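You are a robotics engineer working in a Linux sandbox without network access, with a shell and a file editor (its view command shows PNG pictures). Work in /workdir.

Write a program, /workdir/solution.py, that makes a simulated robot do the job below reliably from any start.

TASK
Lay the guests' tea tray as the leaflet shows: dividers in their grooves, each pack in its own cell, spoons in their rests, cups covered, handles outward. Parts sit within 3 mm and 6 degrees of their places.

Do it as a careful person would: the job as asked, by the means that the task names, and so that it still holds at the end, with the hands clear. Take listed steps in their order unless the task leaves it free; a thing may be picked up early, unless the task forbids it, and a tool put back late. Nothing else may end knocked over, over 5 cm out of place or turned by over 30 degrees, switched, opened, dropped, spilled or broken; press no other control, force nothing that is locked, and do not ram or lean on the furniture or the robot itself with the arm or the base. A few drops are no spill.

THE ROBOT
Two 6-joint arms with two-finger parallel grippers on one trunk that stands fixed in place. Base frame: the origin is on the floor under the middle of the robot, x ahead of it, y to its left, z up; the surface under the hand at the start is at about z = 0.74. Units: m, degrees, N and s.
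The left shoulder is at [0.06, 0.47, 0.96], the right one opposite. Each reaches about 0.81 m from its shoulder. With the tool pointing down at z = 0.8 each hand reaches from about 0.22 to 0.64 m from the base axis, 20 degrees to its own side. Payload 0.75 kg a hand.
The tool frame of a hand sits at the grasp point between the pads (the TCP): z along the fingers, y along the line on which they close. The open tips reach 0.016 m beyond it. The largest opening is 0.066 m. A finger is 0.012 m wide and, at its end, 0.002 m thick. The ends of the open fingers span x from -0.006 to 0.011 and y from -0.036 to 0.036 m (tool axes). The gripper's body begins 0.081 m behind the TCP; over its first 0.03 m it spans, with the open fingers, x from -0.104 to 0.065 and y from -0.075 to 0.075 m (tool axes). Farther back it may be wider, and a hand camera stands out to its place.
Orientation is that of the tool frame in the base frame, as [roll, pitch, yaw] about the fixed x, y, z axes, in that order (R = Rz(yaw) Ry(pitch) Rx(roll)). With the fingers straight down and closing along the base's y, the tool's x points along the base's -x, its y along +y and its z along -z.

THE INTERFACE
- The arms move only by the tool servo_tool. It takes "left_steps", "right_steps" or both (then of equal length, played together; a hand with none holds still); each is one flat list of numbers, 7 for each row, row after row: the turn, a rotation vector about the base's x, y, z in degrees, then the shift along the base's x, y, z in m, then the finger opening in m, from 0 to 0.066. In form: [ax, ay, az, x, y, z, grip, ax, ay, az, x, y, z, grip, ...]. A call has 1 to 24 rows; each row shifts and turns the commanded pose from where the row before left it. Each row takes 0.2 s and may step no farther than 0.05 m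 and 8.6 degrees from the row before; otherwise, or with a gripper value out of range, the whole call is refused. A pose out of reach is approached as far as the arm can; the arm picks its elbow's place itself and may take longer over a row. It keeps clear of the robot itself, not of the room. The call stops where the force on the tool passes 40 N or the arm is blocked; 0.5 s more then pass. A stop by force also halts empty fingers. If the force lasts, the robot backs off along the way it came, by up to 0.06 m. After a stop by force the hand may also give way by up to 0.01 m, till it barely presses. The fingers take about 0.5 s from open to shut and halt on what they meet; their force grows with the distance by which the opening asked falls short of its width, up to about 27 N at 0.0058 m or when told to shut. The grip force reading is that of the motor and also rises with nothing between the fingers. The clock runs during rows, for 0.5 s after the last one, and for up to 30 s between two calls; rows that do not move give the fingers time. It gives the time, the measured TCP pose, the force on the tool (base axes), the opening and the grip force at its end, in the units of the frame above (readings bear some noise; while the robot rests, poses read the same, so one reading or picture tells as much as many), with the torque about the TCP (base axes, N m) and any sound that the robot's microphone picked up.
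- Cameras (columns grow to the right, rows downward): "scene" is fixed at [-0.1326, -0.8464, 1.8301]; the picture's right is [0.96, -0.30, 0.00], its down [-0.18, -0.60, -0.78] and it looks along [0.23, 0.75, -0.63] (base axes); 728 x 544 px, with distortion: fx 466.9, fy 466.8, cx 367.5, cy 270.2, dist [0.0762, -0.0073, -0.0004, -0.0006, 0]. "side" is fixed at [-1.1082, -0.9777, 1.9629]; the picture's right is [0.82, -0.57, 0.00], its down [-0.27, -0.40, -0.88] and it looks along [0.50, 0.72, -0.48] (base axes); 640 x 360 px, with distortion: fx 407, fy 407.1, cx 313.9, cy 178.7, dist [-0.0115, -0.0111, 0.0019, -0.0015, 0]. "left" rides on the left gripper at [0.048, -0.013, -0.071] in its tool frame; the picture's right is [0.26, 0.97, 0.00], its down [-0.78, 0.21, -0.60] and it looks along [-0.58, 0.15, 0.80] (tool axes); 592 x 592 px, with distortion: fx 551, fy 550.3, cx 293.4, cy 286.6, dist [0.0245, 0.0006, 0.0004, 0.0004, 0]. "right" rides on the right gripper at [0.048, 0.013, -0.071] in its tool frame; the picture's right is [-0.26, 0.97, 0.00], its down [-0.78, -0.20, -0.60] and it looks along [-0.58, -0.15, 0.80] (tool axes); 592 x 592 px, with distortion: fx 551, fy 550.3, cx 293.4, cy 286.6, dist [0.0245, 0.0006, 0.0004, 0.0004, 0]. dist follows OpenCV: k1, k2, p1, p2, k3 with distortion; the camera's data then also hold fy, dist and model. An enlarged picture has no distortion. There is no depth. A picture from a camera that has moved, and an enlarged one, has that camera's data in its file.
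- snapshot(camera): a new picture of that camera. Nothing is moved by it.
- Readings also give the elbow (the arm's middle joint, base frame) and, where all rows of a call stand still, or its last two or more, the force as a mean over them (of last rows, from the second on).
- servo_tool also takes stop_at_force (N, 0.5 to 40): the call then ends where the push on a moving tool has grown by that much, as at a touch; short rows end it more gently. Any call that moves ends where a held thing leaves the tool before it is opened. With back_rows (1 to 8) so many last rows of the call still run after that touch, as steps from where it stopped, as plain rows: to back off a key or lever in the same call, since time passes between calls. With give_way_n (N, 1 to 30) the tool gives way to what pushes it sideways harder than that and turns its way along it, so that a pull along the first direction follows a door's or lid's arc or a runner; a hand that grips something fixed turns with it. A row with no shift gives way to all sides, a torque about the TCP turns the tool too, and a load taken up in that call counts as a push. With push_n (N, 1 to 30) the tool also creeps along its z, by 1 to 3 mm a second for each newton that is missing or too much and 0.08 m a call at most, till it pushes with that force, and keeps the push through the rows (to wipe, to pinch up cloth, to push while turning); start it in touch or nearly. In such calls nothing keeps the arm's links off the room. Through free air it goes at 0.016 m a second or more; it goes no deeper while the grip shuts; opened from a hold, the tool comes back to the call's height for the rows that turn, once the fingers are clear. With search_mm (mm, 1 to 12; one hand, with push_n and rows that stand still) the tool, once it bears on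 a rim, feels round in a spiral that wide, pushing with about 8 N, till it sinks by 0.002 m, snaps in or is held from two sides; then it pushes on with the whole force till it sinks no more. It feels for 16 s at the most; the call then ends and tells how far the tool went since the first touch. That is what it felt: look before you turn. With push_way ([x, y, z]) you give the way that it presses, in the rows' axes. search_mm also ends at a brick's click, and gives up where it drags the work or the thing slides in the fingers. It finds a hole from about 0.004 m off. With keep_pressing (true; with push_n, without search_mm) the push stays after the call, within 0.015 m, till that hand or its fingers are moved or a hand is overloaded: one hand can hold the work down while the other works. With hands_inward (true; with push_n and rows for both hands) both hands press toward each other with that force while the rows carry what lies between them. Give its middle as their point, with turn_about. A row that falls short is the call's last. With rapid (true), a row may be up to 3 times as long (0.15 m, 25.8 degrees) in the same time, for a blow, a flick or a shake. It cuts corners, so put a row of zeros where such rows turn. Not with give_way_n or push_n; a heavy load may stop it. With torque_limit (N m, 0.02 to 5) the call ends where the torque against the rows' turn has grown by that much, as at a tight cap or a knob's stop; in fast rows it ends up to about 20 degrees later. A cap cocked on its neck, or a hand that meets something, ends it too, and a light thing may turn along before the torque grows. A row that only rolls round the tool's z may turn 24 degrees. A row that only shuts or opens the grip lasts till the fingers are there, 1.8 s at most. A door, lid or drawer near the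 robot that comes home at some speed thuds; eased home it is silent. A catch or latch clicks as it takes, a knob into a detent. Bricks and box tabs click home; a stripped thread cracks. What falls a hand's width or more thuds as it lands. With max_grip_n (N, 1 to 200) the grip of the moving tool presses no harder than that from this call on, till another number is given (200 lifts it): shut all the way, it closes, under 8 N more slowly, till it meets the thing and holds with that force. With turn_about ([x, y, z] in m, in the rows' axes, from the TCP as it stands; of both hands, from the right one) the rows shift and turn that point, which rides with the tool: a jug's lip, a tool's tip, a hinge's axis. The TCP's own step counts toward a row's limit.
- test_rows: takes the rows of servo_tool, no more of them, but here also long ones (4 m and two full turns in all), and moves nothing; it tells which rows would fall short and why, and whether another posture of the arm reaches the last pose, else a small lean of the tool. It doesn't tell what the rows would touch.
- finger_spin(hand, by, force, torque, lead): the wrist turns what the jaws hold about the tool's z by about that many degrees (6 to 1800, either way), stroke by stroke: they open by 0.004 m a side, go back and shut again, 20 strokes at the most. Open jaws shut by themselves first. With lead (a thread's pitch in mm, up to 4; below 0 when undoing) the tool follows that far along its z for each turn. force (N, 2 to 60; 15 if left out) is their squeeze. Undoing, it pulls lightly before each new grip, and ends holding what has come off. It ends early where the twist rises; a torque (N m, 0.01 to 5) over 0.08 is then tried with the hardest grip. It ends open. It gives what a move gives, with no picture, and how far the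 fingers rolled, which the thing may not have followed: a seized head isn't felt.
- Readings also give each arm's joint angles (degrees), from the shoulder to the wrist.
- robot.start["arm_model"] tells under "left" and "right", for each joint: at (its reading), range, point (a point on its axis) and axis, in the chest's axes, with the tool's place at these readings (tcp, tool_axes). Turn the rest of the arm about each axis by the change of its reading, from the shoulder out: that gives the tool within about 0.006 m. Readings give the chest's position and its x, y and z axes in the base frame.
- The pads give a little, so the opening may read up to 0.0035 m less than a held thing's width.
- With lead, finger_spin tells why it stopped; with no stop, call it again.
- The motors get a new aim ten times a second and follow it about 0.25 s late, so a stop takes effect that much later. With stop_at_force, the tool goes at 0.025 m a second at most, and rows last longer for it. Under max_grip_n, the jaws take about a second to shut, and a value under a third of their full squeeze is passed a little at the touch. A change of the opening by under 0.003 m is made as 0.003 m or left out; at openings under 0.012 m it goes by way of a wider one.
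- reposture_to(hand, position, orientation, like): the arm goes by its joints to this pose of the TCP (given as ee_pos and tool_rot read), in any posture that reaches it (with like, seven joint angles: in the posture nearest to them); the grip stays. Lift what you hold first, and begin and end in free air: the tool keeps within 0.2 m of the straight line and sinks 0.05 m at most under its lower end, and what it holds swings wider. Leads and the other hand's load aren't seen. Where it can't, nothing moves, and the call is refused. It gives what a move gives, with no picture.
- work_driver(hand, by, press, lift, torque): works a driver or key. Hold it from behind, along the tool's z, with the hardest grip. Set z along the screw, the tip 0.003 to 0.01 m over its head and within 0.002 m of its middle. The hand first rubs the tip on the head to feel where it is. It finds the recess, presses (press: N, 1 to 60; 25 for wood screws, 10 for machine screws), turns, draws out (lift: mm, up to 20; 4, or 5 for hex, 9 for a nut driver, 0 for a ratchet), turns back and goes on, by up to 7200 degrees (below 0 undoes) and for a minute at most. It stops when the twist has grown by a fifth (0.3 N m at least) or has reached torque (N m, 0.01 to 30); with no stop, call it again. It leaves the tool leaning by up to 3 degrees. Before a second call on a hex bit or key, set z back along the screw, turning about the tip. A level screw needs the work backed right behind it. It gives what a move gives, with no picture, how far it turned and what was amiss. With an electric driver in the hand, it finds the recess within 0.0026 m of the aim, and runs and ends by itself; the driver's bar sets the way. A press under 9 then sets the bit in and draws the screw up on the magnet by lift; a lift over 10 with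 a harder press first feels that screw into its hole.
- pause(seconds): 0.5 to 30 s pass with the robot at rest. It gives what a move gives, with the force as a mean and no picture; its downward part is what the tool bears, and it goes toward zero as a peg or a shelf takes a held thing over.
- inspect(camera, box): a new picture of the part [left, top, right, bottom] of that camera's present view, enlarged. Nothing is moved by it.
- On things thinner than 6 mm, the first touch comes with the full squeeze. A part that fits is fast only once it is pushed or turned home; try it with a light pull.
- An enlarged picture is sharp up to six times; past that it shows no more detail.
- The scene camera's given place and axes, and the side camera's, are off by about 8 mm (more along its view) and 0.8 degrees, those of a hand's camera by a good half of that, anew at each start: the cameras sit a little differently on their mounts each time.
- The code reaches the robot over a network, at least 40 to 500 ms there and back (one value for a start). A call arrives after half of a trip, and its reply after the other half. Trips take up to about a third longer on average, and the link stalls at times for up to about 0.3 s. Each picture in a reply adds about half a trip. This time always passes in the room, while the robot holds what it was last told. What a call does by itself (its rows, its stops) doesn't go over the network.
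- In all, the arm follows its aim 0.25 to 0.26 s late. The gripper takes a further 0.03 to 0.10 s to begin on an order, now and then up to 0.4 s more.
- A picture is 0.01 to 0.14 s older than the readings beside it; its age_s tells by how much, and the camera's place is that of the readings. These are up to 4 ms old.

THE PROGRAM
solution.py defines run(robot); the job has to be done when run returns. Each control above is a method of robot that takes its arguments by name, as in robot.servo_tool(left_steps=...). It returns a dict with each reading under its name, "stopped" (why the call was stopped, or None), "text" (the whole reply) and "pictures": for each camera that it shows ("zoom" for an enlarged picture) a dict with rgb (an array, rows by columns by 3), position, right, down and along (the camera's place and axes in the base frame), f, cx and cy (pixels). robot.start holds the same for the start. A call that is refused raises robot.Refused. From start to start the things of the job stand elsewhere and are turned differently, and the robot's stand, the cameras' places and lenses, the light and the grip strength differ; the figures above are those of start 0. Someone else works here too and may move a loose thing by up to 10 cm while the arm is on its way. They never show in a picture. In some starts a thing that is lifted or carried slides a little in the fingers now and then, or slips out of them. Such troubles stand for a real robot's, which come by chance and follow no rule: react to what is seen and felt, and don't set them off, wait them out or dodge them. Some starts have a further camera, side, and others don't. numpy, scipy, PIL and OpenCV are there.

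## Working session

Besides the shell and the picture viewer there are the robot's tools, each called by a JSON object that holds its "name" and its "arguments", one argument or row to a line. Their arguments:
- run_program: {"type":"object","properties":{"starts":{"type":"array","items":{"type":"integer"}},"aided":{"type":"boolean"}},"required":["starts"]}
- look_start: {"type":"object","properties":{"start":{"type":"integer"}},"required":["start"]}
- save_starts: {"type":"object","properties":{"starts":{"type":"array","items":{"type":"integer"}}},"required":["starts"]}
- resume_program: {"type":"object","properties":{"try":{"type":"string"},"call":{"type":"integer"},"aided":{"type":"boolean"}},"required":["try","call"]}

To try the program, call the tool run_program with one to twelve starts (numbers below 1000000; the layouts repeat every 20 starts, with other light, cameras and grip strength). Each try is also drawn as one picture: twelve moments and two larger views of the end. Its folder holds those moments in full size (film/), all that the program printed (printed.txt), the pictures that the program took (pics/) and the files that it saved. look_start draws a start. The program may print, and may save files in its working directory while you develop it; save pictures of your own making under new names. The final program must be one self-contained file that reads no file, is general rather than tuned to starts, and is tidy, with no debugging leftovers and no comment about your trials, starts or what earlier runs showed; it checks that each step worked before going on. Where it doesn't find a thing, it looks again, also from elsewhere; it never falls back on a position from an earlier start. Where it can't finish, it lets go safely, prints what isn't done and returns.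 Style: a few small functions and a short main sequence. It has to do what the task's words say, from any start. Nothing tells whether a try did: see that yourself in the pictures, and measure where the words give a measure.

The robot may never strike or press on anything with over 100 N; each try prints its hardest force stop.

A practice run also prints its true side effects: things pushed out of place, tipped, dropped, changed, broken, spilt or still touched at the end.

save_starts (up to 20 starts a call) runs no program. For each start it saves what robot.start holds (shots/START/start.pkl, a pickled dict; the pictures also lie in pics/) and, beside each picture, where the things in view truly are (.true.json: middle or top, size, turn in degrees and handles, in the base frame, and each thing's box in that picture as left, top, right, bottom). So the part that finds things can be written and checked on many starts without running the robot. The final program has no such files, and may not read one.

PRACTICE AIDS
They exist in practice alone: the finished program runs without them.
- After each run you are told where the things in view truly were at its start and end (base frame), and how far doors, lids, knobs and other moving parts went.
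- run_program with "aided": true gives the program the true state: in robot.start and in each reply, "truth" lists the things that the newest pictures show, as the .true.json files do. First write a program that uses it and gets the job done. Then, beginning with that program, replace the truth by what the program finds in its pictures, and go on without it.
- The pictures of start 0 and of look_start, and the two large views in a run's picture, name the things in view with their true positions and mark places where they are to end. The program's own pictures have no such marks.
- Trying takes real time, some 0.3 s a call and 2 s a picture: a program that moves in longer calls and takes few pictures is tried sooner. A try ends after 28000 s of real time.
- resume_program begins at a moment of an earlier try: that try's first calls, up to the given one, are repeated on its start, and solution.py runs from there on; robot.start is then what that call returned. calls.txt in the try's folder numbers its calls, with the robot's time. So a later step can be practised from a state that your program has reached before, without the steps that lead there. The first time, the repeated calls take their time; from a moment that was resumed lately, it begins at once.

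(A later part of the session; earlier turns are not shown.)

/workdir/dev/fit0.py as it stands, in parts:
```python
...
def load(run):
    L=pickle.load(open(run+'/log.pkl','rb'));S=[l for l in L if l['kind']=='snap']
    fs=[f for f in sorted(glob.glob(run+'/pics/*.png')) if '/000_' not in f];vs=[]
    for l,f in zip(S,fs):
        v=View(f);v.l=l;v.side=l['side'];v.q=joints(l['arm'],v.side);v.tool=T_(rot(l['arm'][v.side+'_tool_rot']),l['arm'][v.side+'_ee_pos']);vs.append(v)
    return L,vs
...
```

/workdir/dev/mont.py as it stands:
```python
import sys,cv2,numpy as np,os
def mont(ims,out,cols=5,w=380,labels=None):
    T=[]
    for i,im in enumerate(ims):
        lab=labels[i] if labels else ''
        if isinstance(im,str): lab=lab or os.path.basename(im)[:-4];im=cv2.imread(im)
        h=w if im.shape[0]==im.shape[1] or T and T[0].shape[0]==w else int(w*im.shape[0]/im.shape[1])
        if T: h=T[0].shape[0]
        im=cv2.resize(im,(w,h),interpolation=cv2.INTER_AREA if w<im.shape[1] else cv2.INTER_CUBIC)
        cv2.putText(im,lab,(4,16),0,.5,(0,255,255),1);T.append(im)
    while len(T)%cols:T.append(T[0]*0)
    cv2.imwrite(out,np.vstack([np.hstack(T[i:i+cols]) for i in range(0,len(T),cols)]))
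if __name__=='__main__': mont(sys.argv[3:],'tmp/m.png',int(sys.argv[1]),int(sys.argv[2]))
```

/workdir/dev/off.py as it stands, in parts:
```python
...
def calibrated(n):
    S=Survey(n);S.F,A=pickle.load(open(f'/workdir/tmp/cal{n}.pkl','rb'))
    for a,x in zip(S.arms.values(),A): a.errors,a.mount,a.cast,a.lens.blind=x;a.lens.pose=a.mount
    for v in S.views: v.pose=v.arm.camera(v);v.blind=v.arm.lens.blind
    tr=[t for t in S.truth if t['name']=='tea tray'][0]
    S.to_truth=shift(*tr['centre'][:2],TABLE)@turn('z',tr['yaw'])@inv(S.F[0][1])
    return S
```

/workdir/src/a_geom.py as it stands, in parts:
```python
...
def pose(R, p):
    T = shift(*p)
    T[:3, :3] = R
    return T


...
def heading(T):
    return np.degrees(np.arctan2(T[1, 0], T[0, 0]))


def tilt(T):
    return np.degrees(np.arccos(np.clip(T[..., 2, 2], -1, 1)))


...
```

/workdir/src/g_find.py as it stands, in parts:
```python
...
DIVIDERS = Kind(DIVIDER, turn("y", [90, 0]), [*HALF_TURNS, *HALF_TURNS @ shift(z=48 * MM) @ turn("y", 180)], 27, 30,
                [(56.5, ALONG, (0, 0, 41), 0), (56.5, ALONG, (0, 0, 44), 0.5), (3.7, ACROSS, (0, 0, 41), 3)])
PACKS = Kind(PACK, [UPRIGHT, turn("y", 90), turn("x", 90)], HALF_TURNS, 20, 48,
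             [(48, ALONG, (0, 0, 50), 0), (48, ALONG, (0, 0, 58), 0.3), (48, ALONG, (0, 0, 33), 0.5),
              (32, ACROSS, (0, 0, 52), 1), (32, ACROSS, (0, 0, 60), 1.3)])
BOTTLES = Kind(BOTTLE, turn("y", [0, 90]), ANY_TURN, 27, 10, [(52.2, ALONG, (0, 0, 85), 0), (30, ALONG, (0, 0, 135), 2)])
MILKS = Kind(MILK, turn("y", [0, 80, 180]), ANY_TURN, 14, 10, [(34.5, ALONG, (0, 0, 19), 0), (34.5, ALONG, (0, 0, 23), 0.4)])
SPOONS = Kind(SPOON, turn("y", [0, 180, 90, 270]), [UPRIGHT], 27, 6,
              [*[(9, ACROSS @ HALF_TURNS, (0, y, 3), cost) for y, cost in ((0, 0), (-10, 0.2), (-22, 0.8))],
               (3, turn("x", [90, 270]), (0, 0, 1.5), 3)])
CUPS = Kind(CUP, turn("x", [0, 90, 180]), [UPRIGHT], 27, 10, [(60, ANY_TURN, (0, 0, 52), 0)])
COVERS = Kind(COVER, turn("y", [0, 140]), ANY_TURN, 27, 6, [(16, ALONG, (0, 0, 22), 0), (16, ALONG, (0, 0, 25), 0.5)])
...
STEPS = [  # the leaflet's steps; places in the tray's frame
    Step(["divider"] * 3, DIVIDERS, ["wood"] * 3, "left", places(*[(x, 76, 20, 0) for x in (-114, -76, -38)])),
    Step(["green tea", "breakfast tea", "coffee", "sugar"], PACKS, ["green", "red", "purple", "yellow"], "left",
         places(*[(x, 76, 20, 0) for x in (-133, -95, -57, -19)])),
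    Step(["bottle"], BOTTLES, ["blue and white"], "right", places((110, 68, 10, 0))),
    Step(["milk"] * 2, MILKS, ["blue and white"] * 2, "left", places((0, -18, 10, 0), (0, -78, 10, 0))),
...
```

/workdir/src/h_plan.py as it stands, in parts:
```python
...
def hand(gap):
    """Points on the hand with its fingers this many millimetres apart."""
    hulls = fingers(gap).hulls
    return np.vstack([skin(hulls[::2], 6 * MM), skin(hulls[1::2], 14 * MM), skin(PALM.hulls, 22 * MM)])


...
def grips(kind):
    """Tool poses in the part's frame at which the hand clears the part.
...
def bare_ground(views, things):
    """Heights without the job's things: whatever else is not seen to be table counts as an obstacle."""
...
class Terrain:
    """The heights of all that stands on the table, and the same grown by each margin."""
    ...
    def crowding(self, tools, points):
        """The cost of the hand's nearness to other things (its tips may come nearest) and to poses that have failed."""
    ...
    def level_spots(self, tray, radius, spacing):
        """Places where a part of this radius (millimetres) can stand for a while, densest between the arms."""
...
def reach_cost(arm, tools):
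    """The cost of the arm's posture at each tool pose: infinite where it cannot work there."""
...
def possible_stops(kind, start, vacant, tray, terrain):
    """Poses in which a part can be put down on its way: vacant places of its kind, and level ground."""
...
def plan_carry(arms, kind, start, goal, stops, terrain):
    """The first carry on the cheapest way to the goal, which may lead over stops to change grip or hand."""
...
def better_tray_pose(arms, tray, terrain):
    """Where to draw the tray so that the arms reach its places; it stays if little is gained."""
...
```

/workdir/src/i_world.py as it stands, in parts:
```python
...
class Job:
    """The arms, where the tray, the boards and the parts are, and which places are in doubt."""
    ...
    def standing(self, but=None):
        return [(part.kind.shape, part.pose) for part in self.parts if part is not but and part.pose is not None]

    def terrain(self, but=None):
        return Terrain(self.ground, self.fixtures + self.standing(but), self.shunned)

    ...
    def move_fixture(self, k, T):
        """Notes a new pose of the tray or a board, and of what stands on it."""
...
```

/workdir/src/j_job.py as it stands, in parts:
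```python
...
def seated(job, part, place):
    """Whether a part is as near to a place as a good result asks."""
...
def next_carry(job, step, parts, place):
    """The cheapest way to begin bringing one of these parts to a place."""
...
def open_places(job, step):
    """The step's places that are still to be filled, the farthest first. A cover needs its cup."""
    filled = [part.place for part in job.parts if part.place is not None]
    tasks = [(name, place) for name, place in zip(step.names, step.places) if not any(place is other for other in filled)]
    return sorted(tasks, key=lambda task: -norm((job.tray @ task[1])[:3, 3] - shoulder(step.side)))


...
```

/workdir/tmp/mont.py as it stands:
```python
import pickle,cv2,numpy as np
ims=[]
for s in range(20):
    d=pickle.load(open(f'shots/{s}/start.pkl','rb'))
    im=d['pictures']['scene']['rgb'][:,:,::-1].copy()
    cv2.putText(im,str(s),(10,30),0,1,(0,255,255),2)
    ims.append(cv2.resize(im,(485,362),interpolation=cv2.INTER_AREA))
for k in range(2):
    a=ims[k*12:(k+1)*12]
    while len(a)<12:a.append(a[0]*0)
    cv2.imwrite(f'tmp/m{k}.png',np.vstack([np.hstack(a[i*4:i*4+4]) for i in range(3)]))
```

```bash
cd /workdir && cat src/j_job.py dev/debug.py dev/off.py dev/rep.py dev/p1.py dev/v5.py dev/t1.py
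```

```text
# ---------------------------------------------------------------- handling

SEARCH_OFFSETS = np.array([(0, 0), (0, 0), (1, 1), (-1, -1), (1, -1), (-1, 1), (0, 0), (2, 0), (-2, 0), (0, 2), (0, -2)]) * 0.45 * MM


def holding(arm, carry):
    return arm.gap == 0 and abs(arm.width / MM - carry.width) < min(4.5, 0.6 * carry.width)


def let_go(arm, width):
    arm.set_gap(opening(width) * MM)
    arm.move(arm.tool @ shift(z=-BACK))


def pick(job, part, carry):
    """Takes a part up; gives its pose in the tool's frame."""
    arm, above = carry.arm, carry.start @ carry.grip @ shift(z=-BACK)
    part.pose, arm.gap = carry.start, opening(carry.width) * MM
    travel(job, arm, above)
    for back in (0.03, 0):
        if not confirm(job, part, [arm.look()]) or apart(part.kind, carry.start, part.pose) > 6 * MM:
            arm.move(above)
            raise Trouble("it is not where it was", carry.start)
        tool = part.pose @ carry.grip @ shift(z=-back)
        arm.move(tool)
        arm.trim(PINCH, moved(tool, PINCH[None])[0], (2 if back else 1) * MM, tries=4)
    if carry.press:
        arm.dip(PINCH, moved(tool, PINCH[None])[0], carry.press)
    arm.set_gap(0, max_grip_n=part.kind.squeeze)
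    off = untwist(inv(arm.tool) @ part.pose @ carry.grip)
    note("  gripped", arm.width * 1e3, dp(np.eye(4), twist(off)))  #D
    part.lose()
    if not holding(arm, carry):
        let_go(arm, carry.width)
        raise Trouble("the grip missed", tool)
    return twist(off * (0, 1, 0, 1, 0, 1)) @ inv(carry.grip)


def held_pose(arm, shape, hold, view):
    """Where a part sits in the fingers, between which it may have slid or turned."""
    tool, fits = view.pose @ inv(arm.mount), []
    slips = [shift(*PINCH) @ shift(z=dz * MM) @ turn("y", angle) @ shift(*-PINCH) for dz in (0, 6) for angle in (0, -8, 8, -18, 18)]
    for slip in slips:
        fits.append(fit(shape, tool @ slip @ hold, [view], (16, 10, 6, 3, 2, 2), spread(1, 1)))
        if fits[0][1] > 0.45:
            break
    T, score, _ = max(fits, key=lambda f: f[1])
    note("  held", score, len(fits), dp(hold, inv(tool) @ T))  #D
    return inv(tool) @ T if score > 0.25 else hold


def refit_tray(job, view, held=()):
    """Fits the tray to a close view. It is trouble if the tray should show and does not."""
    others = [(shape, T, 1.5 * MM) for shape, T in [*job.standing(), *held]]
    T, score, _ = fit(TRAY, job.tray, [view], (8, 4, 2, 1, 1), spread((0.02, 0.02, 0.2), (1, 1, 0.1)), others)
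    samples = len(view.outline(TRAY, T, others)[0])
    note("  tray", score, samples, dp(job.tray, T))  #D
    if score > 0.33:
        job.move_fixture(0, T)
    elif samples > 40 and score < 0.2:
        raise Trouble("the tray is not where it was", job.tray)


def enter(arm, foot, mouth):
    """Tries gently to pass a point of the held part through a narrow mouth."""
    arm.trim(foot, mouth, 0.35 * MM, 2.3 * MM)
    for depth in (4 * MM, 6 * MM):
        arm.dip(foot, mouth, depth)
        note("   enter", (moved(arm.tool, foot[None])[0] - mouth) * 1e3, arm.force)  #D
        if moved(arm.tool, foot[None])[0, 2] < mouth[2] - 2.5 * MM:
            return True
    return False


def lower(arm, end, hold):
    """Lowers a held part in short steps; gives the height at which it came to bear."""
    def height():
        return (arm.tool @ hold)[2, 3] - end[2, 3]

    for aim in np.linspace(height(), -0.003, int(height() / 0.007 + 2.4))[1:]:
        arm.move(shift(z=aim) @ end @ inv(hold), 0.3, touching=True)
        note("   lower", aim * 1e3, dp(end, arm.tool @ hold), arm.force)  #D
        if height() - max(aim, 0) > 3.5 * MM:
            break
    return height()


def put(job, part, arm, hold, end):
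    """Carries a held part to a place of the tray, to its stand or to level ground; gives the pose in which it is seated."""
    kind, spot = part.kind, inv(job.tray) @ end
    in_tray = any(norm((place - spot)[:3, 3]) < 5 * MM for step in STEPS if step.kind is kind for place in step.places)
    rim = kind.rim * in_tray
    travel(job, arm, shift(z=rim + 0.02) @ end @ inv(hold), moved(hold, skin(kind.shape.hulls, 10 * MM)))
    for k, offset in enumerate([None, *SEARCH_OFFSETS]):
        view = arm.look()
        hold = held_pose(arm, kind.shape, hold, view)
        if in_tray:
            refit_tray(job, view, [(kind.shape, arm.tool @ hold)])
            end = job.tray @ spot
        if offset is None or np.degrees(norm(untwist(inv(end) @ arm.tool @ hold)[:3])) > 1.2:
            arm.move(shift(z=rim + 0.004) @ end @ inv(hold))
        if offset is None:
            continue
        if rim == 0 or enter(arm, hold[:3, 3], (shift(z=rim) @ end @ shift(*offset))[:3, 3]):
            if kind is SPOONS and in_tray:  # nothing guides it lengthwise
                arm.trim(hold[:3, 3], end[:3, 3] + (0, 0, 2 * MM), 0.5 * MM, tries=5)
                note("  lowered spoon", k, dp(end, arm.tool @ hold))  #D
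                return end
            rim = lower(arm, end, hold)
            note("  lowered to", rim * 1e3, "try", k, dp(end, arm.tool @ hold))  #D
            if rim < 2.5 * MM:
                return end
        arm.trim(hold[:3, 3], (shift(z=rim) @ end)[:3, 3], MM, 3 * MM, 2)
    raise Trouble("it does not go in", end)


def carry_over(job, part, carry):
    """One carry. If the part cannot be put where it should go, it goes back to where it came from."""
    arm, hold = carry.arm, pick(job, part, carry)
    try:
        part.pose = end = put(job, part, arm, hold, carry.end) @ carry.settle
    except Trouble as trouble:
        note("TROUBLE in put", trouble, arm.width * 1e3, arm.tool[:3, 3] * 1e3)  #D
        if holding(arm, carry):
            part.pose = put(job, part, arm, hold, carry.start)
        raise
    finally:
        let_go(arm, carry.width)
    view = arm.look()
    refit_tray(job, view)
    if not confirm(job, part, [view], 0.4):
        raise Trouble("it does not stand where it was put", end)


def draw_tray(job):
    """Draws the tray nearer by its rim where the arms could not otherwise serve all its places."""
    terrain = job.terrain()
    loose = [(shape, T) for shape, T in job.standing() if (abs((inv(job.tray) @ T)[:2, 3]) > (0.17, 0.12)).any()]
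    pull = (better_tray_pose(job.arms, job.tray, Terrain(job.ground, job.fixtures[1:] + loose)) - job.tray)[:3, 3]
    note("pull", pull * 1e3)  #D
    if not pull.any():
        return
    holds = np.array([job.tray @ turn("z", side) @ shift(along, -(0.167 if side % 180 else 0.117), z) @ turn("z", flip) @ turn("y", 180 + lean)
                      for side, flip, lean, z in itertools.product((0, 90, 180, 270), (0, 180), range(-40, 41, 10), (0.0285, 0.0295))
                      for along in np.arange(-0.15, 0.151, 0.01) if abs(along) < (0.101 if side % 180 else 1)]) @ shift(*-PINCH)
    aside = norm(unit((holds - job.tray)[:, :2, 3]) - unit(pull[:2]))
    costs = np.array([reach_cost(arm, holds) + reach_cost(arm, shift(*pull) @ holds) for arm in job.arms])
    costs += terrain.crowding(holds, hand(17)) + (aside / 0.12) ** 2 + 500 * holds[:, 2, 3]
    a, k = np.unravel_index(costs.argmin(), costs.shape)
    if np.isinf(costs.min()):
        return
    arm, grip = job.arms[a], inv(job.tray) @ holds[k]
    note(" pull grip", arm.side, costs.min() - 380, grip[:3, 3] * 1e3, 180 - tilt(grip))  #D
    travel(job, arm, holds[k] @ shift(z=-BACK))
    refit_tray(job, arm.look())
    arm.gap = 17 * MM
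    for back in (0.015, 0):
        arm.move(job.tray @ grip @ shift(z=-back))
        arm.trim(PINCH, moved(job.tray @ grip @ shift(z=-back), PINCH[None])[0], MM, tries=4)
    arm.set_gap(0, max_grip_n=200)
    note(" rim gripped", arm.width * 1e3)  #D
    start, sag = arm.tool, arm.sag.copy()
    arm.follow([arm.solve(shift(*np.linspace(0 * pull, pull, 4)[1:].T) @ start)], 0.25)
    for _ in range(3):
        note(" pulled", ((arm.tool - start)[:3, 3] - pull) * 1e3, arm.force)  #D
        if norm((arm.tool - start)[:3, 3] - pull) > 4 * MM:
            arm.move(shift(*pull) @ start, 0.25)
    arm.sag = sag
    arm.move(arm.tool, 0.3, touching=True)
    job.move_fixture(0, shift(*(arm.tool - start)[:2, 3]) @ job.tray)
    let_go(arm, 6)
    review(job, job.tray[:2, 3])


# ---------------------------------------------------------------- the job

def seated(job, part, place):
    """Whether a part is as near to a place as a good result asks."""
    offs = [untwist(inv(job.tray @ place @ twin) @ part.pose) for twin in part.kind.twins]
    off = min(offs, key=lambda x: norm(x[:3]))
    angle = np.degrees(norm(off[:2] if len(offs) > 4 else off[:3]))
    if norm(off[3:]) < 0.02: note("  off", part.name, off[3:] * 1e3, angle)  #D
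    return norm(off[3:]) < 2.5 * MM and angle < 4.5


def next_carry(job, step, parts, place):
    """The cheapest way to begin bringing one of these parts to a place."""
    goal = job.tray @ place
    parts = [part for part in parts if norm((part.pose - goal)[:2, 3]) < 0.03] or parts
    plans = [(plan_carry(job.arms, step.kind, part.pose, goal, [], job.terrain(part)), part) for part in parts]
    if min(carry.cost for carry, _ in plans) > CARRY_COST + 2.5:
        plans = []
        for part in parts:
            others = [other.pose for other in job.parts if other is not part and other.kind is step.kind and other.pose is not None]
            vacant = [T for T in job.tray @ step.places if all(norm((T - other)[:2, 3]) > 0.03 for other in others)]
            stops = possible_stops(step.kind, part.pose, vacant * (step.kind is not COVERS), job.tray, job.terrain(part))
            plans.append((plan_carry(job.arms, step.kind, part.pose, goal, stops, job.terrain(part)), part))
    return min(plans, key=lambda plan: plan[0].cost)


def advance(job, step, name, place, limit):
    """Makes one carry toward filling a place; tells whether there is more to do."""
    recover(job)
    free = [part for part in job.parts if part.name == name and part.place is None and part.pose is not None]
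    for part in free:
        if seated(job, part, place):
            part.place = place
            return False
    if not free:
        return False
    if norm((job.drawn_to - job.tray)[:2, 3]) > 0.015:
        draw_tray(job)
        job.drawn_to = job.tray
        return True
    carry, part = next_carry(job, step, free, place)
    note("CARRY", name, carry.arm.side, carry.cost, carry.start[:2, 3], tilt(carry.start), carry.end[:2, 3], tilt(carry.end), "lean", 180 - tilt(np.array([carry.start, carry.end]) @ carry.grip), carry.width, "press" * int(carry.press > 0))  #D
    keep("job", state(job))  #D
    if carry.cost < limit:
        job.shunned += [carry.start @ carry.grip, carry.end @ carry.grip]
        carry_over(job, part, carry)
    elif np.isinf(carry.cost):
        job.doubts.append(part.pose[:2, 3])
        part.lose()
    return carry.cost < limit


def fill(job, step, name, place, limit):
    """Brings a part of that name to a place of the tray, by as many carries and fresh tries as it takes."""
    job.shunned = []
    for _ in range(12):
        try:
            if not advance(job, step, name, place, limit):
                return
        except Trouble as trouble:
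            note("TROUBLE", name, trouble)  #D
            job.doubts += [T[:2, 3] for T in trouble.poses]


def open_places(job, step):
    """The step's places that are still to be filled, the farthest first. A cover needs its cup."""
    filled = [part.place for part in job.parts if part.place is not None]
    tasks = [(name, place) for name, place in zip(step.names, step.places) if not any(place is other for other in filled)]
    return sorted(tasks, key=lambda task: -norm((job.tray @ task[1])[:3, 3] - shoulder(step.side)))


def lay(job, step):
    """One step of the leaflet. Awkward parts wait till their neighbours are out of the way."""
    for limit in (10, np.inf, np.inf):
        for name, place in open_places(job, step):
            if step.kind is not COVERS or any(part.place is not None and (part.place[:2, 3] == place[:2, 3]).all() for part in job.parts):
                fill(job, step, name, place, limit)


def check(job):
    """Looks the tray over, and frees the places whose parts do not sit as they should."""
    review(job, job.tray[:2, 3])
    for part in job.parts:
        if part.place is not None and not seated(job, part, part.place):
            part.place = None


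def run(robot):
    job = Job(robot)
    try:
        take_stock(job)
        for _ in range(2):
            if any(open_places(job, step) for step in STEPS):
                for step in STEPS:
                    lay(job, step)
                check(job)
        for arm in job.arms:
            park(arm, job.terrain())
    except (Trouble, robot.Refused) as trouble:
        print("Stopped:", trouble)
    for part in job.parts:
        if part.place is None:
            print("Not done:", part.name)


import pickle as _pk, time as _tm, traceback as _tb
np.set_printoptions(precision=3, suppress=True, linewidth=200)
class Recorder:
    def __init__(s, robot):
        s.r, s.Refused, s.start, s.f, s.n, s.truth = robot, robot.Refused, robot.start, open('log.pkl', 'wb'), 0, robot.start.get('truth')
        s.keep('start', {}, robot.start)
    def keep(s, name, k, r):
        d = {a: b for a, b in r.items() if a != 'pictures'}
        d['pictures'] = {c: {a: b for a, b in p.items() if a != 'rgb'} for c, p in r.get('pictures', {}).items()}
        s.last = d; s.time = d.get('time_s', s.__dict__.get('time', 0)); s.truth = d.get('truth', s.truth)
        _pk.dump((name, k, d), s.f); s.f.flush()
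    def __getattr__(s, name):
        def call(**k):
            s.n += 1
            try: r = getattr(s.r, name)(**k)
            except s.Refused as e:
                _pk.dump((name, k, {'refused': str(e)}), s.f); raise
            s.keep(name, k, r); return r
        return call
_run = run
def run(robot):
    global REC
    REC = robot if 'replay' in dir(type(robot)) else Recorder(robot)
    try: _run(REC)
    except Exception: note('CRASH', _tb.format_exc()); print('CRASH', _tb.format_exc().splitlines()[-1])
    try: REC.snapshot(camera='scene')
    except Exception: pass
    import resource; print('cpu %.0f s, %d MB' % (_tm.process_time(), resource.getrusage(0).ru_maxrss / 1024))

def state(job):
    return dict(fixtures=[T for _, T in job.fixtures], parts=[(p.name, p.pose, p.place) for p in job.parts], arms=[(a.errors, a.mount, getattr(a, 'cast', None), a.angles) for a in job.arms], ground=None if getattr(job, 'kept', 0) is job.ground else (setattr(job, 'kept', job.ground) or job.ground))
def note(*a):
    if a[0].startswith('   ') and not VERBOSE: return
    print('%4.0f' % REC.time, '#%d' % REC.n, *[('%.2f' % x if isinstance(x, (float, np.floating)) else np.round(x, 2) if isinstance(x, np.ndarray) else x) for x in a], file=NOTES, flush=True)
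def dp(A, B):
    x = untwist(inv(A) @ B); return 'mm[%.1f %.1f %.1f] deg[%.1f %.1f %.1f]' % (*x[3:] * 1e3, *np.degrees(x[:3]))
def keep(name, *a):
    _pk.dump(('keep', name, a), REC.f); REC.f.flush()
VERBOSE = True
NOTES = open('notes.txt', 'w')
"""offline helpers on top of src/*"""
import sys,os,glob,json,pickle,time
sys.path.insert(0,'/workdir/dev')
from mont import mont
def src(*names):
    for n in names: exec(compile(open(n).read(),n,'exec'),globals())
note=keep=lambda *a:None
dp=lambda A,B:'mm%s deg%s'%((untwist(inv(A)@B)[3:]*1e3).round(1),np.degrees(untwist(inv(A)@B)[:3]).round(1))
src(*sorted(glob.glob('/workdir/src/[a-z]_*.py')))
np.set_printoptions(precision=3,suppress=True,linewidth=200)
def read_tool(r,side): return pose(Rotation.from_euler('xyz',r[side+'_tool_rot'],degrees=True).as_matrix(),r[side+'_ee_pos'])
def pic(f):
    c=json.load(open(f[:-3]+'json'));c['rgb']=cv2.imread(f)[...,::-1];return c
def load_old(run):
    L=pickle.load(open(run+'/log.pkl','rb'));S=[l for l in L if l['kind']=='snap']
    fs=[f for f in sorted(glob.glob(run+'/pics/*.png')) if '/000_' not in f];vs=[]
    for l,f in zip(S,fs):
        v=View(pic(f));v.name=os.path.basename(f)[:-4];v.side=l['side'];v.tool=read_tool(l['arm'],v.side);v.width=l['arm'][v.side+'_width'];v.l=l;vs.append(v)
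    return L,vs
def darkmask(vs):
    m=np.percentile([v.rgb.max(2) for v in vs],85,axis=0)<45
    m=cv2.dilate(cv2.morphologyEx(m.astype(np.uint8),cv2.MORPH_CLOSE,np.ones((41,41))),np.ones((13,13)))
    for v in vs: v.blind=m
def draw(v,items,s=1,box=None,gamma=.7,others=()):
    im=(255*(v.rgb[...,::-1]/255)**gamma).astype(np.uint8)
    x0,y0,w=(0,0,im.shape[0]) if box is None else box
    M=np.array([[s,0,-x0*s],[0,s,-y0*s]],float);im=cv2.warpAffine(im,M,(int(w*s*(im.shape[1]/im.shape[0] if box is None else 1)),int(w*s)),flags=cv2.INTER_CUBIC)
    for k,(sh,T) in enumerate(items):
        _,u,n=v.outline(sh,T,others)
        for p in (u-(x0,y0))*s: cv2.circle(im,tuple(np.int32(p*16)),15,[(0,255,255),(255,0,255),(0,0,255),(255,255,0)][k%4],-1,cv2.LINE_AA,4)
    return im
def crop(v,sh,T,size=400,pad=1.25,items=None,**k):
    u=v.project(moved(T,sh.corners));c=(u.min(0)+u.max(0))/2;w=(u.max(0)-u.min(0)).max()*pad
    return cv2.resize(draw(v,[(sh,T)] if items is None else items,size/w,(c[0]-w/2,c[1]-w/2,w),**k),(size,size))

def calls(run):
    out=[]
    with open(run+'/log.pkl','rb') as f:
        while True:
            try: out.append(pickle.load(f))
            except EOFError: return out
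def with_pics(run,i,r):
    r=dict(r);r['pictures']={c:dict(p,rgb=cv2.imread(f'{run}/pics/{i:03d}_{c}.png')[...,::-1]) for c,p in r.get('pictures',{}).items()};return r
class Snaps:
    """feeds the recorded snapshots of a run"""
    def __init__(s,run): s.run,s.C=run,calls(run);s.start=with_pics(run,0,s.C[0][2]);s.truth=s.start.get('truth')
    def views(s,arms,last=None):
        out=[]
        for i,(name,k,r) in enumerate(s.C[:last]):
            if 'left_ee_pos' in r:
                for a in arms.values(): a.take(r)
            if name=='snapshot' and k['camera'] in arms:
                s.snapshot=lambda camera:with_pics(s.run,i,r);v=arms[k['camera']].look();v.name=f'{i}{k["camera"][0]}';out.append(v)
        return out
    def truths(s):
        seen={}
        for _,_,r in s.C:
            for t in r.get('truth',[]): seen[t['name'],tuple(np.round(t['centre'],3))]=t
        return list(seen.values())
def dataset(run):
    S=Snaps(run);arms={s:Arm(S,s) for s in SIGN};return S,arms,S.views(arms)

class Survey:
    """013 dataset: pictures only"""
    def __init__(s,n):
        s.n=n;s.run=f'/workdir/runs/013_start{n}';s.start=pickle.load(open(f'/workdir/shots/{n}/start.pkl','rb'))
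        s.arms={k:Arm(s,k) for k in SIGN};s.views=[]
        for f in sorted(glob.glob(s.run+'/pics/*.png')):
            if '/000_' in f: continue
            side=f[:-4].split('_')[-1];s.snapshot=lambda camera:{'pictures':{side:pic(f)}}
            v=s.arms[side].look();v.name=os.path.basename(f)[:5];s.views.append(v)
        seen={}
        for f in glob.glob(f'/workdir/shots/{n}/pics/*.true.json'):
            d=json.load(open(f));d=d['things'] if isinstance(d,dict) else d
            for t in d: seen[t['name'],tuple(np.round(t['centre'],3))]=t
        s.truth=list(seen.values())
SET=[0,1,2,3,4,5,7,11,13,15,18]

def calibrated(n):
    S=Survey(n);S.F,A=pickle.load(open(f'/workdir/tmp/cal{n}.pkl','rb'))
    for a,x in zip(S.arms.values(),A): a.errors,a.mount,a.cast,a.lens.blind=x;a.lens.pose=a.mount
    for v in S.views: v.pose=v.arm.camera(v);v.blind=v.arm.lens.blind
    tr=[t for t in S.truth if t['name']=='tea tray'][0]
    S.to_truth=shift(*tr['centre'][:2],TABLE)@turn('z',tr['yaw'])@inv(S.F[0][1])
    return S
"""rebuilds views and job states of a dev run"""
from off import *
class Replay:
    def __init__(s,run):
        s.run=run=run if '/' in run else '/workdir/runs/'+run;s.raw=calls(run);s.files=[f for f in sorted(glob.glob(run+'/pics/*.png')) if '/000_' not in f]
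        s.start=with_pics(run,0,s.raw[0][2]);s.shots=[];s.states=[];s.replies=[];n=-1;k=0
        s.files=[f for f in s.files]
        for name,a,r in s.raw:
            if name!='keep':
                n+=1;s.replies.append(r)
                if name=='snapshot': k+=1
            elif a=='view': s.shots.append((n,s.files[k-1],r))
            elif a=='job': s.states.append((n,r[0]))
        s.ground=next((st['ground'] for _,st in s.states if st['ground'] is not None),None)
    def job(s,call):
        call=max(call,s.states[0][0]);st=[x for n,x in s.states if n<=call][-1];j=Job(s)
        j.fixtures=list(zip((TRAY,RACK_BOARD,SPOON_BOARD),st['fixtures']));j.ground=[x['ground'] for n,x in s.states if n<=call and x['ground'] is not None][-1];j.drawn_to=j.tray
        allp=[T for step in STEPS for T in step.places]
        for p,(_,T,place) in zip(j.parts,st['parts']): p.pose=T;p.place=None if place is None else [q for q in allp if np.allclose(q,place)][0]
        for a,(e,m,c,q) in zip(j.arms,st['arms']):
            a.errors,a.mount,a.cast,a.angles=e,m,c,q;a.read=forward(a.side,q);a.lens.pose=m;a.lens.mask(fingers(66),np.eye(4),2*MM)
        return j
    def views(s,j,a,b):
        out=[]
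        for n,f,(side,P,w,tool) in s.shots:
            if a<=n<=b:
                v=View(pic(f));v.arm=j.arms[side=='right'];v.n=n;v.name=f'{n}{side[0]}';v.tool=tool
                v.tool_read=v.read@inv(v.arm.given_mount);v.pose=v.arm.camera(v);v.mask(fingers(round(w/MM)),v.pose@inv(v.arm.mount),MM);out.append(v)
        return out
    def truth(s,call,name):
        return [t for t in s.replies[call].get('truth',[]) if name in t['name']]
    def true_tray(s,call):
        t=[t for r in s.replies[:call+1] for t in r.get('truth',[]) if t['name']=='tea tray'][-1];return shift(*t['centre'][:2],TABLE)@turn('z',t['yaw'])
def sheet(ims,cols,f='/workdir/tmp/m.png'):
    ims=list(ims);ims+=[ims[0]*0]*(-len(ims)%cols);cv2.imwrite(f,np.vstack([np.hstack(ims[i:i+cols]) for i in range(0,len(ims),cols)]))
import off;from off import *
KN={'spoon':SPOONS,'divider':DIVIDERS,'green':PACKS,'breakfast':PACKS,'coffee pack':PACKS,'sugar':PACKS,'cover':COVERS,'bottle':BOTTLES,'tea cup':CUPS,'milk':MILKS}
NM={'green tea':'green','breakfast tea':'breakfast','coffee':'coffee pack','cup':'tea cup'}
for n in map(int,sys.argv[1:]):
    S=calibrated(n);found=pickle.load(open(f'tmp/found{n}.pkl','rb'));arms=list(S.arms.values());t=time.time()
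    ground=bare_ground(S.views,S.F+[(KN[a].shape,T) for a,T in found]);t0=S.F[0][1]
    tray=better_tray_pose(arms,t0,Terrain(ground,S.F[1:]+[(KN[a].shape,T) for a,T in found]));F=[(TRAY,tray)]+S.F[1:];todo=list(found);done=[]
    line=f'{n} ({t0[0,3]:.2f},{t0[1,3]:.2f},{heading(tray):.0f})>({tray[0,3]:.2f},{tray[1,3]:.2f}) {time.time()-t:.0f}s '
    for step in STEPS:
      for name,G in sorted(zip(step.names,step.places),key=lambda p:-norm((tray@p[1])[:3,3]-shoulder(step.side))):
        name=NM.get(name,name);kind=KN[name];best=None
        for i,(a,T) in enumerate(todo):
            if a!=name: continue
            ter=Terrain(ground,F+[(KN[b].shape,U) for j,(b,U) in enumerate(todo) if j!=i]+done)
            c=plan_carry(arms,kind,T,tray@G,[],ter)
            if c.cost>CARRY_COST+2.5:
                stops=possible_stops(kind,T,[tray@g for g in step.places if all(norm((tray@g)[:3,3]-U[:3,3])>.01 for _,U in done)],tray,ter)
                c=plan_carry(arms,kind,T,tray@G,stops,ter)
            if best is None or c.cost<best[0].cost: best=c,i
        if best is None: line+=f'{name[:3]}:? ';continue
        c,i=best;todo.pop(i);done.append((kind.shape,tray@G))
        if c.cost>3: line+=f"{name[:3]}:{c.cost:.1f}{c.arm.side[0]}{'' if c.final else '*'}{180-tilt(c.end@c.grip):.0f} "
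    print(line,f'{time.time()-t:.0f}s')
import off;from off import *
ims=[]
WANT=[('green',PACKS,'green',1),('breakfast',PACKS,'red',1),('coffee pack',PACKS,'purple',1),('sugar',PACKS,'yellow',1),('cover',COVERS,'teal',2),('bottle',BOTTLES,'blue and white',1),('tea cup',CUPS,'white',2),('milk',MILKS,'blue and white',2)]
for n in map(int,sys.argv[1:]):
    S=calibrated(n);vs=S.views;others=[];line=f'{n}: ';t=time.time();found=[]
    for x in(-90,-35):
        T,sc,_=fit(SPOON,S.F[2][1]@shift(x*MM,-.076,.02),vs,(6,4,2,1,1),spread(2,4));others.append((SPOON,T,0));line+=f'sp{sc:.2f} ';found.append(('spoon',T))
    for x in(-75,0,75):
        T,sc,_=fit(DIVIDER,S.F[1][1]@shift(x*MM,0,.008),vs,(4,2,1,1),spread(2,2),[(*S.F[1],-.4*MM)]);others.append((DIVIDER,T,0));line+=f'dv{sc:.2f} ';found.append(('divider',T))
    for name,kind,colour,cnt in WANT:
        P=grid((.24,.72),(-.52,.66),.005,TABLE+.005);got=0;line+=f'| {name[:3]} '
        for sp in likely_spots(kind,colour,vs,P,others)[:8]:
            if got and norm(sp[:2]-others[-1][1][:2,3])<.025: continue
            sc,T=identify(kind,colour,vs,sp,others)
            if sc<.36: line+=f'({sc:.2f}) ';continue
            others.append((kind.shape,T,0));got+=1;c=moved(S.to_truth@T,kind.shape.corners);c=(c.min(0)+c.max(0))/2;found.append((name,T))
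            tr=[t for t in S.truth if name in t['name']];line+=f'{sc:.2f} '
            if tr:
                tr=min(tr,key=lambda t:norm(t['centre']-c));d=norm(c-tr['centre'])*1e3
                if d>(12 if kind is CUPS else 6) or abs(tilt(T)-tr['tilt'])>3: line+=f"[d{d:.0f} t{tilt(T):.0f}/{tr['tilt']}] "
                if kind is CUPS or kind is PACKS:
                    e=(heading(S.to_truth@T)-tr['yaw']+90)%180-90
                    if abs(e)>3 and tilt(T)<45: line+=f'[yaw{e:.0f}] '
            v=max(best_views(vs,T[:3,3],4),key=lambda v:len(v.outline(kind.shape,T,others[:-1])[0])/norm(v.pose[:3,3]-T[:3,3]));ims.append(crop(v,kind.shape,T,120))
            if got==cnt: break
        if got<cnt: line+='MISSING '
    print(line,f'{time.time()-t:.0f}s');pickle.dump(found,open(f'tmp/found{n}.pkl','wb'))
ims+=[ims[0]*0]*(-len(ims)%11)
cv2.imwrite('tmp/m.png',np.vstack([np.hstack(ims[i:i+11]) for i in range(0,len(ims),11)]))
"""truth in the tray frame at snapshots: t1.py run name first last"""
import sys; sys.path.insert(0,'dev')
from off import *
run,name,a,b=sys.argv[1],sys.argv[2],int(sys.argv[3]),int(sys.argv[4])
C=[c for c in calls(run) if c[0]!='keep']
tray=None
for i,(n,k,r) in enumerate(C[:b]):
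    for t in r.get('truth',[]):
        if t['name']=='tea tray': tray=shift(*t['centre'][:2],TABLE)@turn('z',t['yaw'])
    if i>=a and n=='snapshot':
        print(i,k['camera'],[((moved(inv(tray),np.array([t['centre']]))[0]*1e3).round(1).tolist(),round((t.get('yaw',0)-heading(tray)+180)%360-180,1),{x:t[x] for x in t if x in('tilt','tilted','lying')}) for t in r.get('truth',[]) if t['name']==name])
        last=[t for t in r.get('truth',[]) if t['name']==name]
print(last[:1])
```

```bash
cd /workdir && cat > dev/p1.py <<'EOF'
import off;from off import *
KN={'spoon':SPOONS,'divider':DIVIDERS,'green':PACKS,'breakfast':PACKS,'coffee pack':PACKS,'sugar':PACKS,'cover':COVERS,'bottle':BOTTLES,'tea cup':CUPS,'milk':MILKS}
NM={'green tea':'green','breakfast tea':'breakfast','coffee':'coffee pack','cup':'tea cup','sugar':'sugar'}
def make_job(n):
    S=calibrated(n);found=pickle.load(open(f'/workdir/tmp/found{n}.pkl','rb'));j=Job(S);j.arms=list(S.arms.values());j.fixtures=list(S.F);todo=list(found)
    for p in j.parts:
        for i,(a,T) in enumerate(todo):
            if a==NM.get(p.name,p.name): p.pose=T;todo.pop(i);break
    j.ground=bare_ground(S.views,j.fixtures+j.standing());return S,j
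if __name__=='__main__':
  for n in map(int,sys.argv[1:]):
    S,j=make_job(n);t=time.time();t0=j.tray
    tray=better_tray_pose(j.arms,t0,Terrain(j.ground,j.fixtures[1:]+j.standing()));j.move_fixture(0,tray)
    line=f'{n} ({t0[0,3]:.2f},{t0[1,3]:.2f},{heading(tray):.0f})>({tray[0,3]:.2f},{tray[1,3]:.2f}) {time.time()-t:.0f}s ';count=0
    for step in STEPS:
      for limit in (10,np.inf):
        for name,place in open_places(j,step):
          for k in range(5):
            free=[p for p in j.parts if p.name==name and p.place is None and p.pose is not None]
            done=[p for p in free if seated(j,p,place)]
            if done: done[0].place=place;break
            if not free: break
            c,p=next_carry(j,step,free,place)
            if not c.cost<limit:
                line+=f'[{name[:3]} wait {c.cost:.1f}] ';break
            count+=1;p.pose=c.end@c.settle
            if c.cost>4 or k: line+=f"{name[:3] if not k else '>'}:{c.cost:.1f}{c.arm.side[0]}{180-tilt(c.start@c.grip):.0f}/{180-tilt(c.end@c.grip):.0f}{'p'*int(c.press>0)} "
    print(line,count,'carries',[p.name for p in j.parts if p.place is None],f'{time.time()-t:.0f}s',flush=True)
EOF
(python3 dev/p1.py 0 1 2 3 4 5 > tmp/a.txt 2>&1 &  python3 dev/p1.py 7 11 13 15 18 > tmp/b.txt 2>&1; wait); cat tmp/a.txt tmp/b.txt
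```

```text
0 (0.43,0.08,92)>(0.43,0.08) 1s bot:4.3r40/40 spo:9.5r17/20 >:1.9l16/16 cup:7.5r11/24 >:2.1l16/16 [cov wait inf] [cov wait inf]  17 carries ['cover'] 9s
1 (0.41,0.10,-90)>(0.38,0.07) 0s [sug wait 11.1] [cof wait 12.8] sug:11.1l14/14 >:5.5r42/48 cof:13.2l22/22 >:7.0r34/56 [mil wait 10.9] mil:10.9l8/8 >:5.5l40/40 cup:4.2r32/32 cov:4.1r40/40  19 carries [] 14s
2 (0.47,0.13,-96)>(0.42,0.12) 1s mil:5.5l41/40 spo:7.7r15/20 >:1.2l8/8 cup:6.1r5/16 >:0.8l0/0 [cov wait inf] [cov wait inf]  17 carries ['cover'] 9s
3 (0.49,0.03,178)>(0.40,0.06) 1s div:4.9l30/32 gre:5.9l40/40 mil:7.2l33/48 spo:8.3r33/39 cup:7.9r48/48 cov:4.7r40/40  16 carries [] 11s
4 (0.59,0.12,-88)>(0.44,0.07) 1s bre:9.9l24/32 >:0.7l0/0 spo:4.8r15/29 cup:5.9r8/8 >:1.1l8/8 cov:5.9r48/48  18 carries [] 6s
5 (0.52,0.11,-11)>(0.49,0.12) 1s bot:5.9r8/8 >:1.2l16/16 [mil wait 10.4] mil:10.4l7/8 >:5.6l40/40 spo:7.6r39/41 cup:8.0r8/8 >:3.2l32/32 [cup wait 10.7] cup:10.7r39/40 >:0.9l8/8 cov:6.4r37/56  20 carries [] 14s
7 (0.47,-0.01,-176)>(0.44,-0.07) 1s [div wait 24.5] [div wait 22.8] [div wait 22.9] div:24.5l48/42p >:11.9r34/56p div:22.8l48/42p >:10.1r34/56p div:22.9l47/42p >:10.2r34/56p gre:6.7l8/8 >:1.6r16/16 bre:5.9l9/8 >:0.9r8/8 cof:6.4l9/8 >:0.8r8/8 sug:5.7l1/0 >:0.7r0/0  23 carries [] 32s
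11 (0.51,-0.02,-88)>(0.42,-0.00) 1s cof:8.4l17/16 >:1.0l8/8  16 carries ['cup'] 4s
13 (0.48,0.09,-86)>(0.39,0.07) 1s [bre wait 14.5] bre:15.8l14/14 >:10.2r42/48 >:0.7l0/0 cup:4.7r40/40  18 carries [] 6s
15 (0.48,0.08,-97)>(0.40,0.05) 1s cov:4.2r40/40  16 carries [] 4s
18 (0.46,0.02,-86)>(0.42,0.02) 1s [bre wait 11.3] bre:11.4l6/6 >:6.2l42/48 cup:6.8r24/24 >:0.7l0/0  17 carries ['milk'] 6s
```

```bash
cd /workdir && cat > tmp/q.py <<'EOF'
import sys;sys.path.insert(0,'dev')
from p1 import *
for n in (0,2):
    S,j=make_job(n)
    for p in j.parts:
        if p.kind in(COVERS,CUPS): print(n,p.name,p.pose[:3,3],tilt(p.pose))
    print([(t['name'],t['centre'],t.get('tilt')) for t in S.truth if 'cover' in t['name']])
    for p in j.parts:
        if p.kind is COVERS:
            g=grips(COVERS);T=(p.pose@COVERS.twins)[:,None]@g.tool
            c=reach_cost(j.arms[1],T);ok=np.isfinite(c);cr=j.terrain(p).crowding(T[ok],hand(27));print(ok.sum(),np.isfinite(cr).sum())
EOF
python3 tmp/q.py
```

```text
0 cup [ 0.619 -0.301  0.747] 13.493666878606277
0 cup [ 0.609 -0.141  0.747] 14.25372373792345
0 cover [ 0.464 -0.314  0.749] 0.3676338962210488
0 cover [ 0.348 -0.358  0.749] 0.5225109230875684
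[('cup cover', [0.454, -0.312, 0.762], 0), ('cup cover', [0.339, -0.356, 0.762], 0)]
574 454
541 491
2 cup [ 0.627 -0.299  0.749] 11.08464964415022
2 cup [ 0.572 -0.102  0.748] 0.5362020463426537
2 cover [ 0.515 -0.256  0.749] 0.2614819657471479
2 cover [ 0.335 -0.269  0.749] 0.34417843205550186
[('cup cover', [0.508, -0.265, 0.762], 0), ('cup cover', [0.328, -0.274, 0.762], 0)]
504 268
549 485
```

```bash
cd /workdir && cat > tmp/q.py <<'EOF'
import sys;sys.path.insert(0,'dev')
from p1 import *
for n in (0,2):
    S,j=make_job(n)
    tray=better_tray_pose(j.arms,j.tray,Terrain(j.ground,j.fixtures[1:]+j.standing()));j.move_fixture(0,tray)
    for step in STEPS[:-1]:
        for name,place in zip(step.names,step.places):
            p=[p for p in j.parts if p.name==name and p.place is None][0];p.place=place;p.pose=j.tray@place
    p=j.parts[-1];ter=j.terrain(p)
    stops=possible_stops(COVERS,p.pose,[],j.tray,ter);print(len(stops),np.array(stops)[:,:3,3] if stops else '', len(ter.level_spots(j.tray,24,.02)))
    g=grips(COVERS)
    for pl in STEPS[-1].places:
        T=(j.tray@pl@COVERS.twins)[:,None]@g.tool
        for a in j.arms:
            c=reach_cost(a,T);ok=np.isfinite(c);cr=ter.crowding(T[ok],hand(27));print(a.side,(j.tray@pl)[:3,3],ok.sum(),np.isfinite(cr).sum(),(c[ok]+cr).min(initial=99))
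        print(plan_carry(j.arms,COVERS,p.pose,j.tray@pl,stops,ter).cost)
EOF
python3 tmp/q.py
```

```text
22 [[ 0.467 -0.152  0.748]
 [ 0.506 -0.149  0.748]
 [ 0.47  -0.191  0.748]
 [ 0.515 -0.188  0.748]
 [ 0.545 -0.149  0.748]
 [ 0.479 -0.233  0.748]
 [ 0.332 -0.293  0.748]
 [ 0.401 -0.284  0.748]
 [ 0.353  0.313  0.748]
 [ 0.56  -0.185  0.748]
 [ 0.527 -0.23   0.748]
 [ 0.374 -0.332  0.748]
 [ 0.575 -0.227  0.748]
 [ 0.38   0.364  0.748]
 [ 0.563 -0.275  0.748]
 [ 0.356  0.424  0.748]
 [ 0.278  0.448  0.74 ]
 [ 0.287 -0.449  0.74 ]
 [ 0.377 -0.464  0.74 ]
 [ 0.455 -0.464  0.74 ]
 [ 0.533 -0.461  0.74 ]
 [ 0.572  0.499  0.748]] 53
left [ 0.469 -0.023  0.81 ] 155 131 0.8644315600395203
right [ 0.469 -0.023  0.81 ] 267 240 0.5462608337402344
1.1618872
left [0.461 0.192 0.81 ] 529 400 0.22077099978923798
right [0.461 0.192 0.81 ] 0 0 99.0
inf
29 [[ 0.467 -0.122  0.748]
 [ 0.371 -0.224  0.748]
 [ 0.476 -0.158  0.748]
 [ 0.503 -0.122  0.748]
 [ 0.452 -0.194  0.748]
 [ 0.338 -0.26   0.748]
 [ 0.419 -0.236  0.748]
 [ 0.515 -0.155  0.748]
 [ 0.272  0.265  0.74 ]
 [ 0.539 -0.122  0.748]
 [ 0.497 -0.191  0.748]
 [ 0.578 -0.008  0.74 ]
 [ 0.566 -0.086  0.748]
 [ 0.389 -0.275  0.748]
 [ 0.554 -0.155  0.748]
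 [ 0.575 -0.116  0.748]
 [ 0.542 -0.194  0.748]
 [ 0.326  0.364  0.748]
 [ 0.362 -0.392  0.74 ]
 [ 0.431 -0.389  0.74 ]
 [ 0.323  0.43   0.748]
 [ 0.311 -0.437  0.74 ]
 [ 0.5   -0.392  0.74 ]
 [ 0.578 -0.356  0.74 ]
 [ 0.398 -0.449  0.74 ]
 [ 0.578  0.391  0.748]
 [ 0.473 -0.455  0.74 ]
 [ 0.563 -0.419  0.74 ]
 [ 0.578  0.475  0.748]] 73
left [0.394 0.23  0.81 ] 582 572 0.1894233077764511
right [0.394 0.23  0.81 ] 0 0 99.0
inf
left [0.373 0.015 0.81 ] 396 355 0.3265906572341919
right [0.373 0.015 0.81 ] 343 299 0.3857594132423401
0.8684573
```

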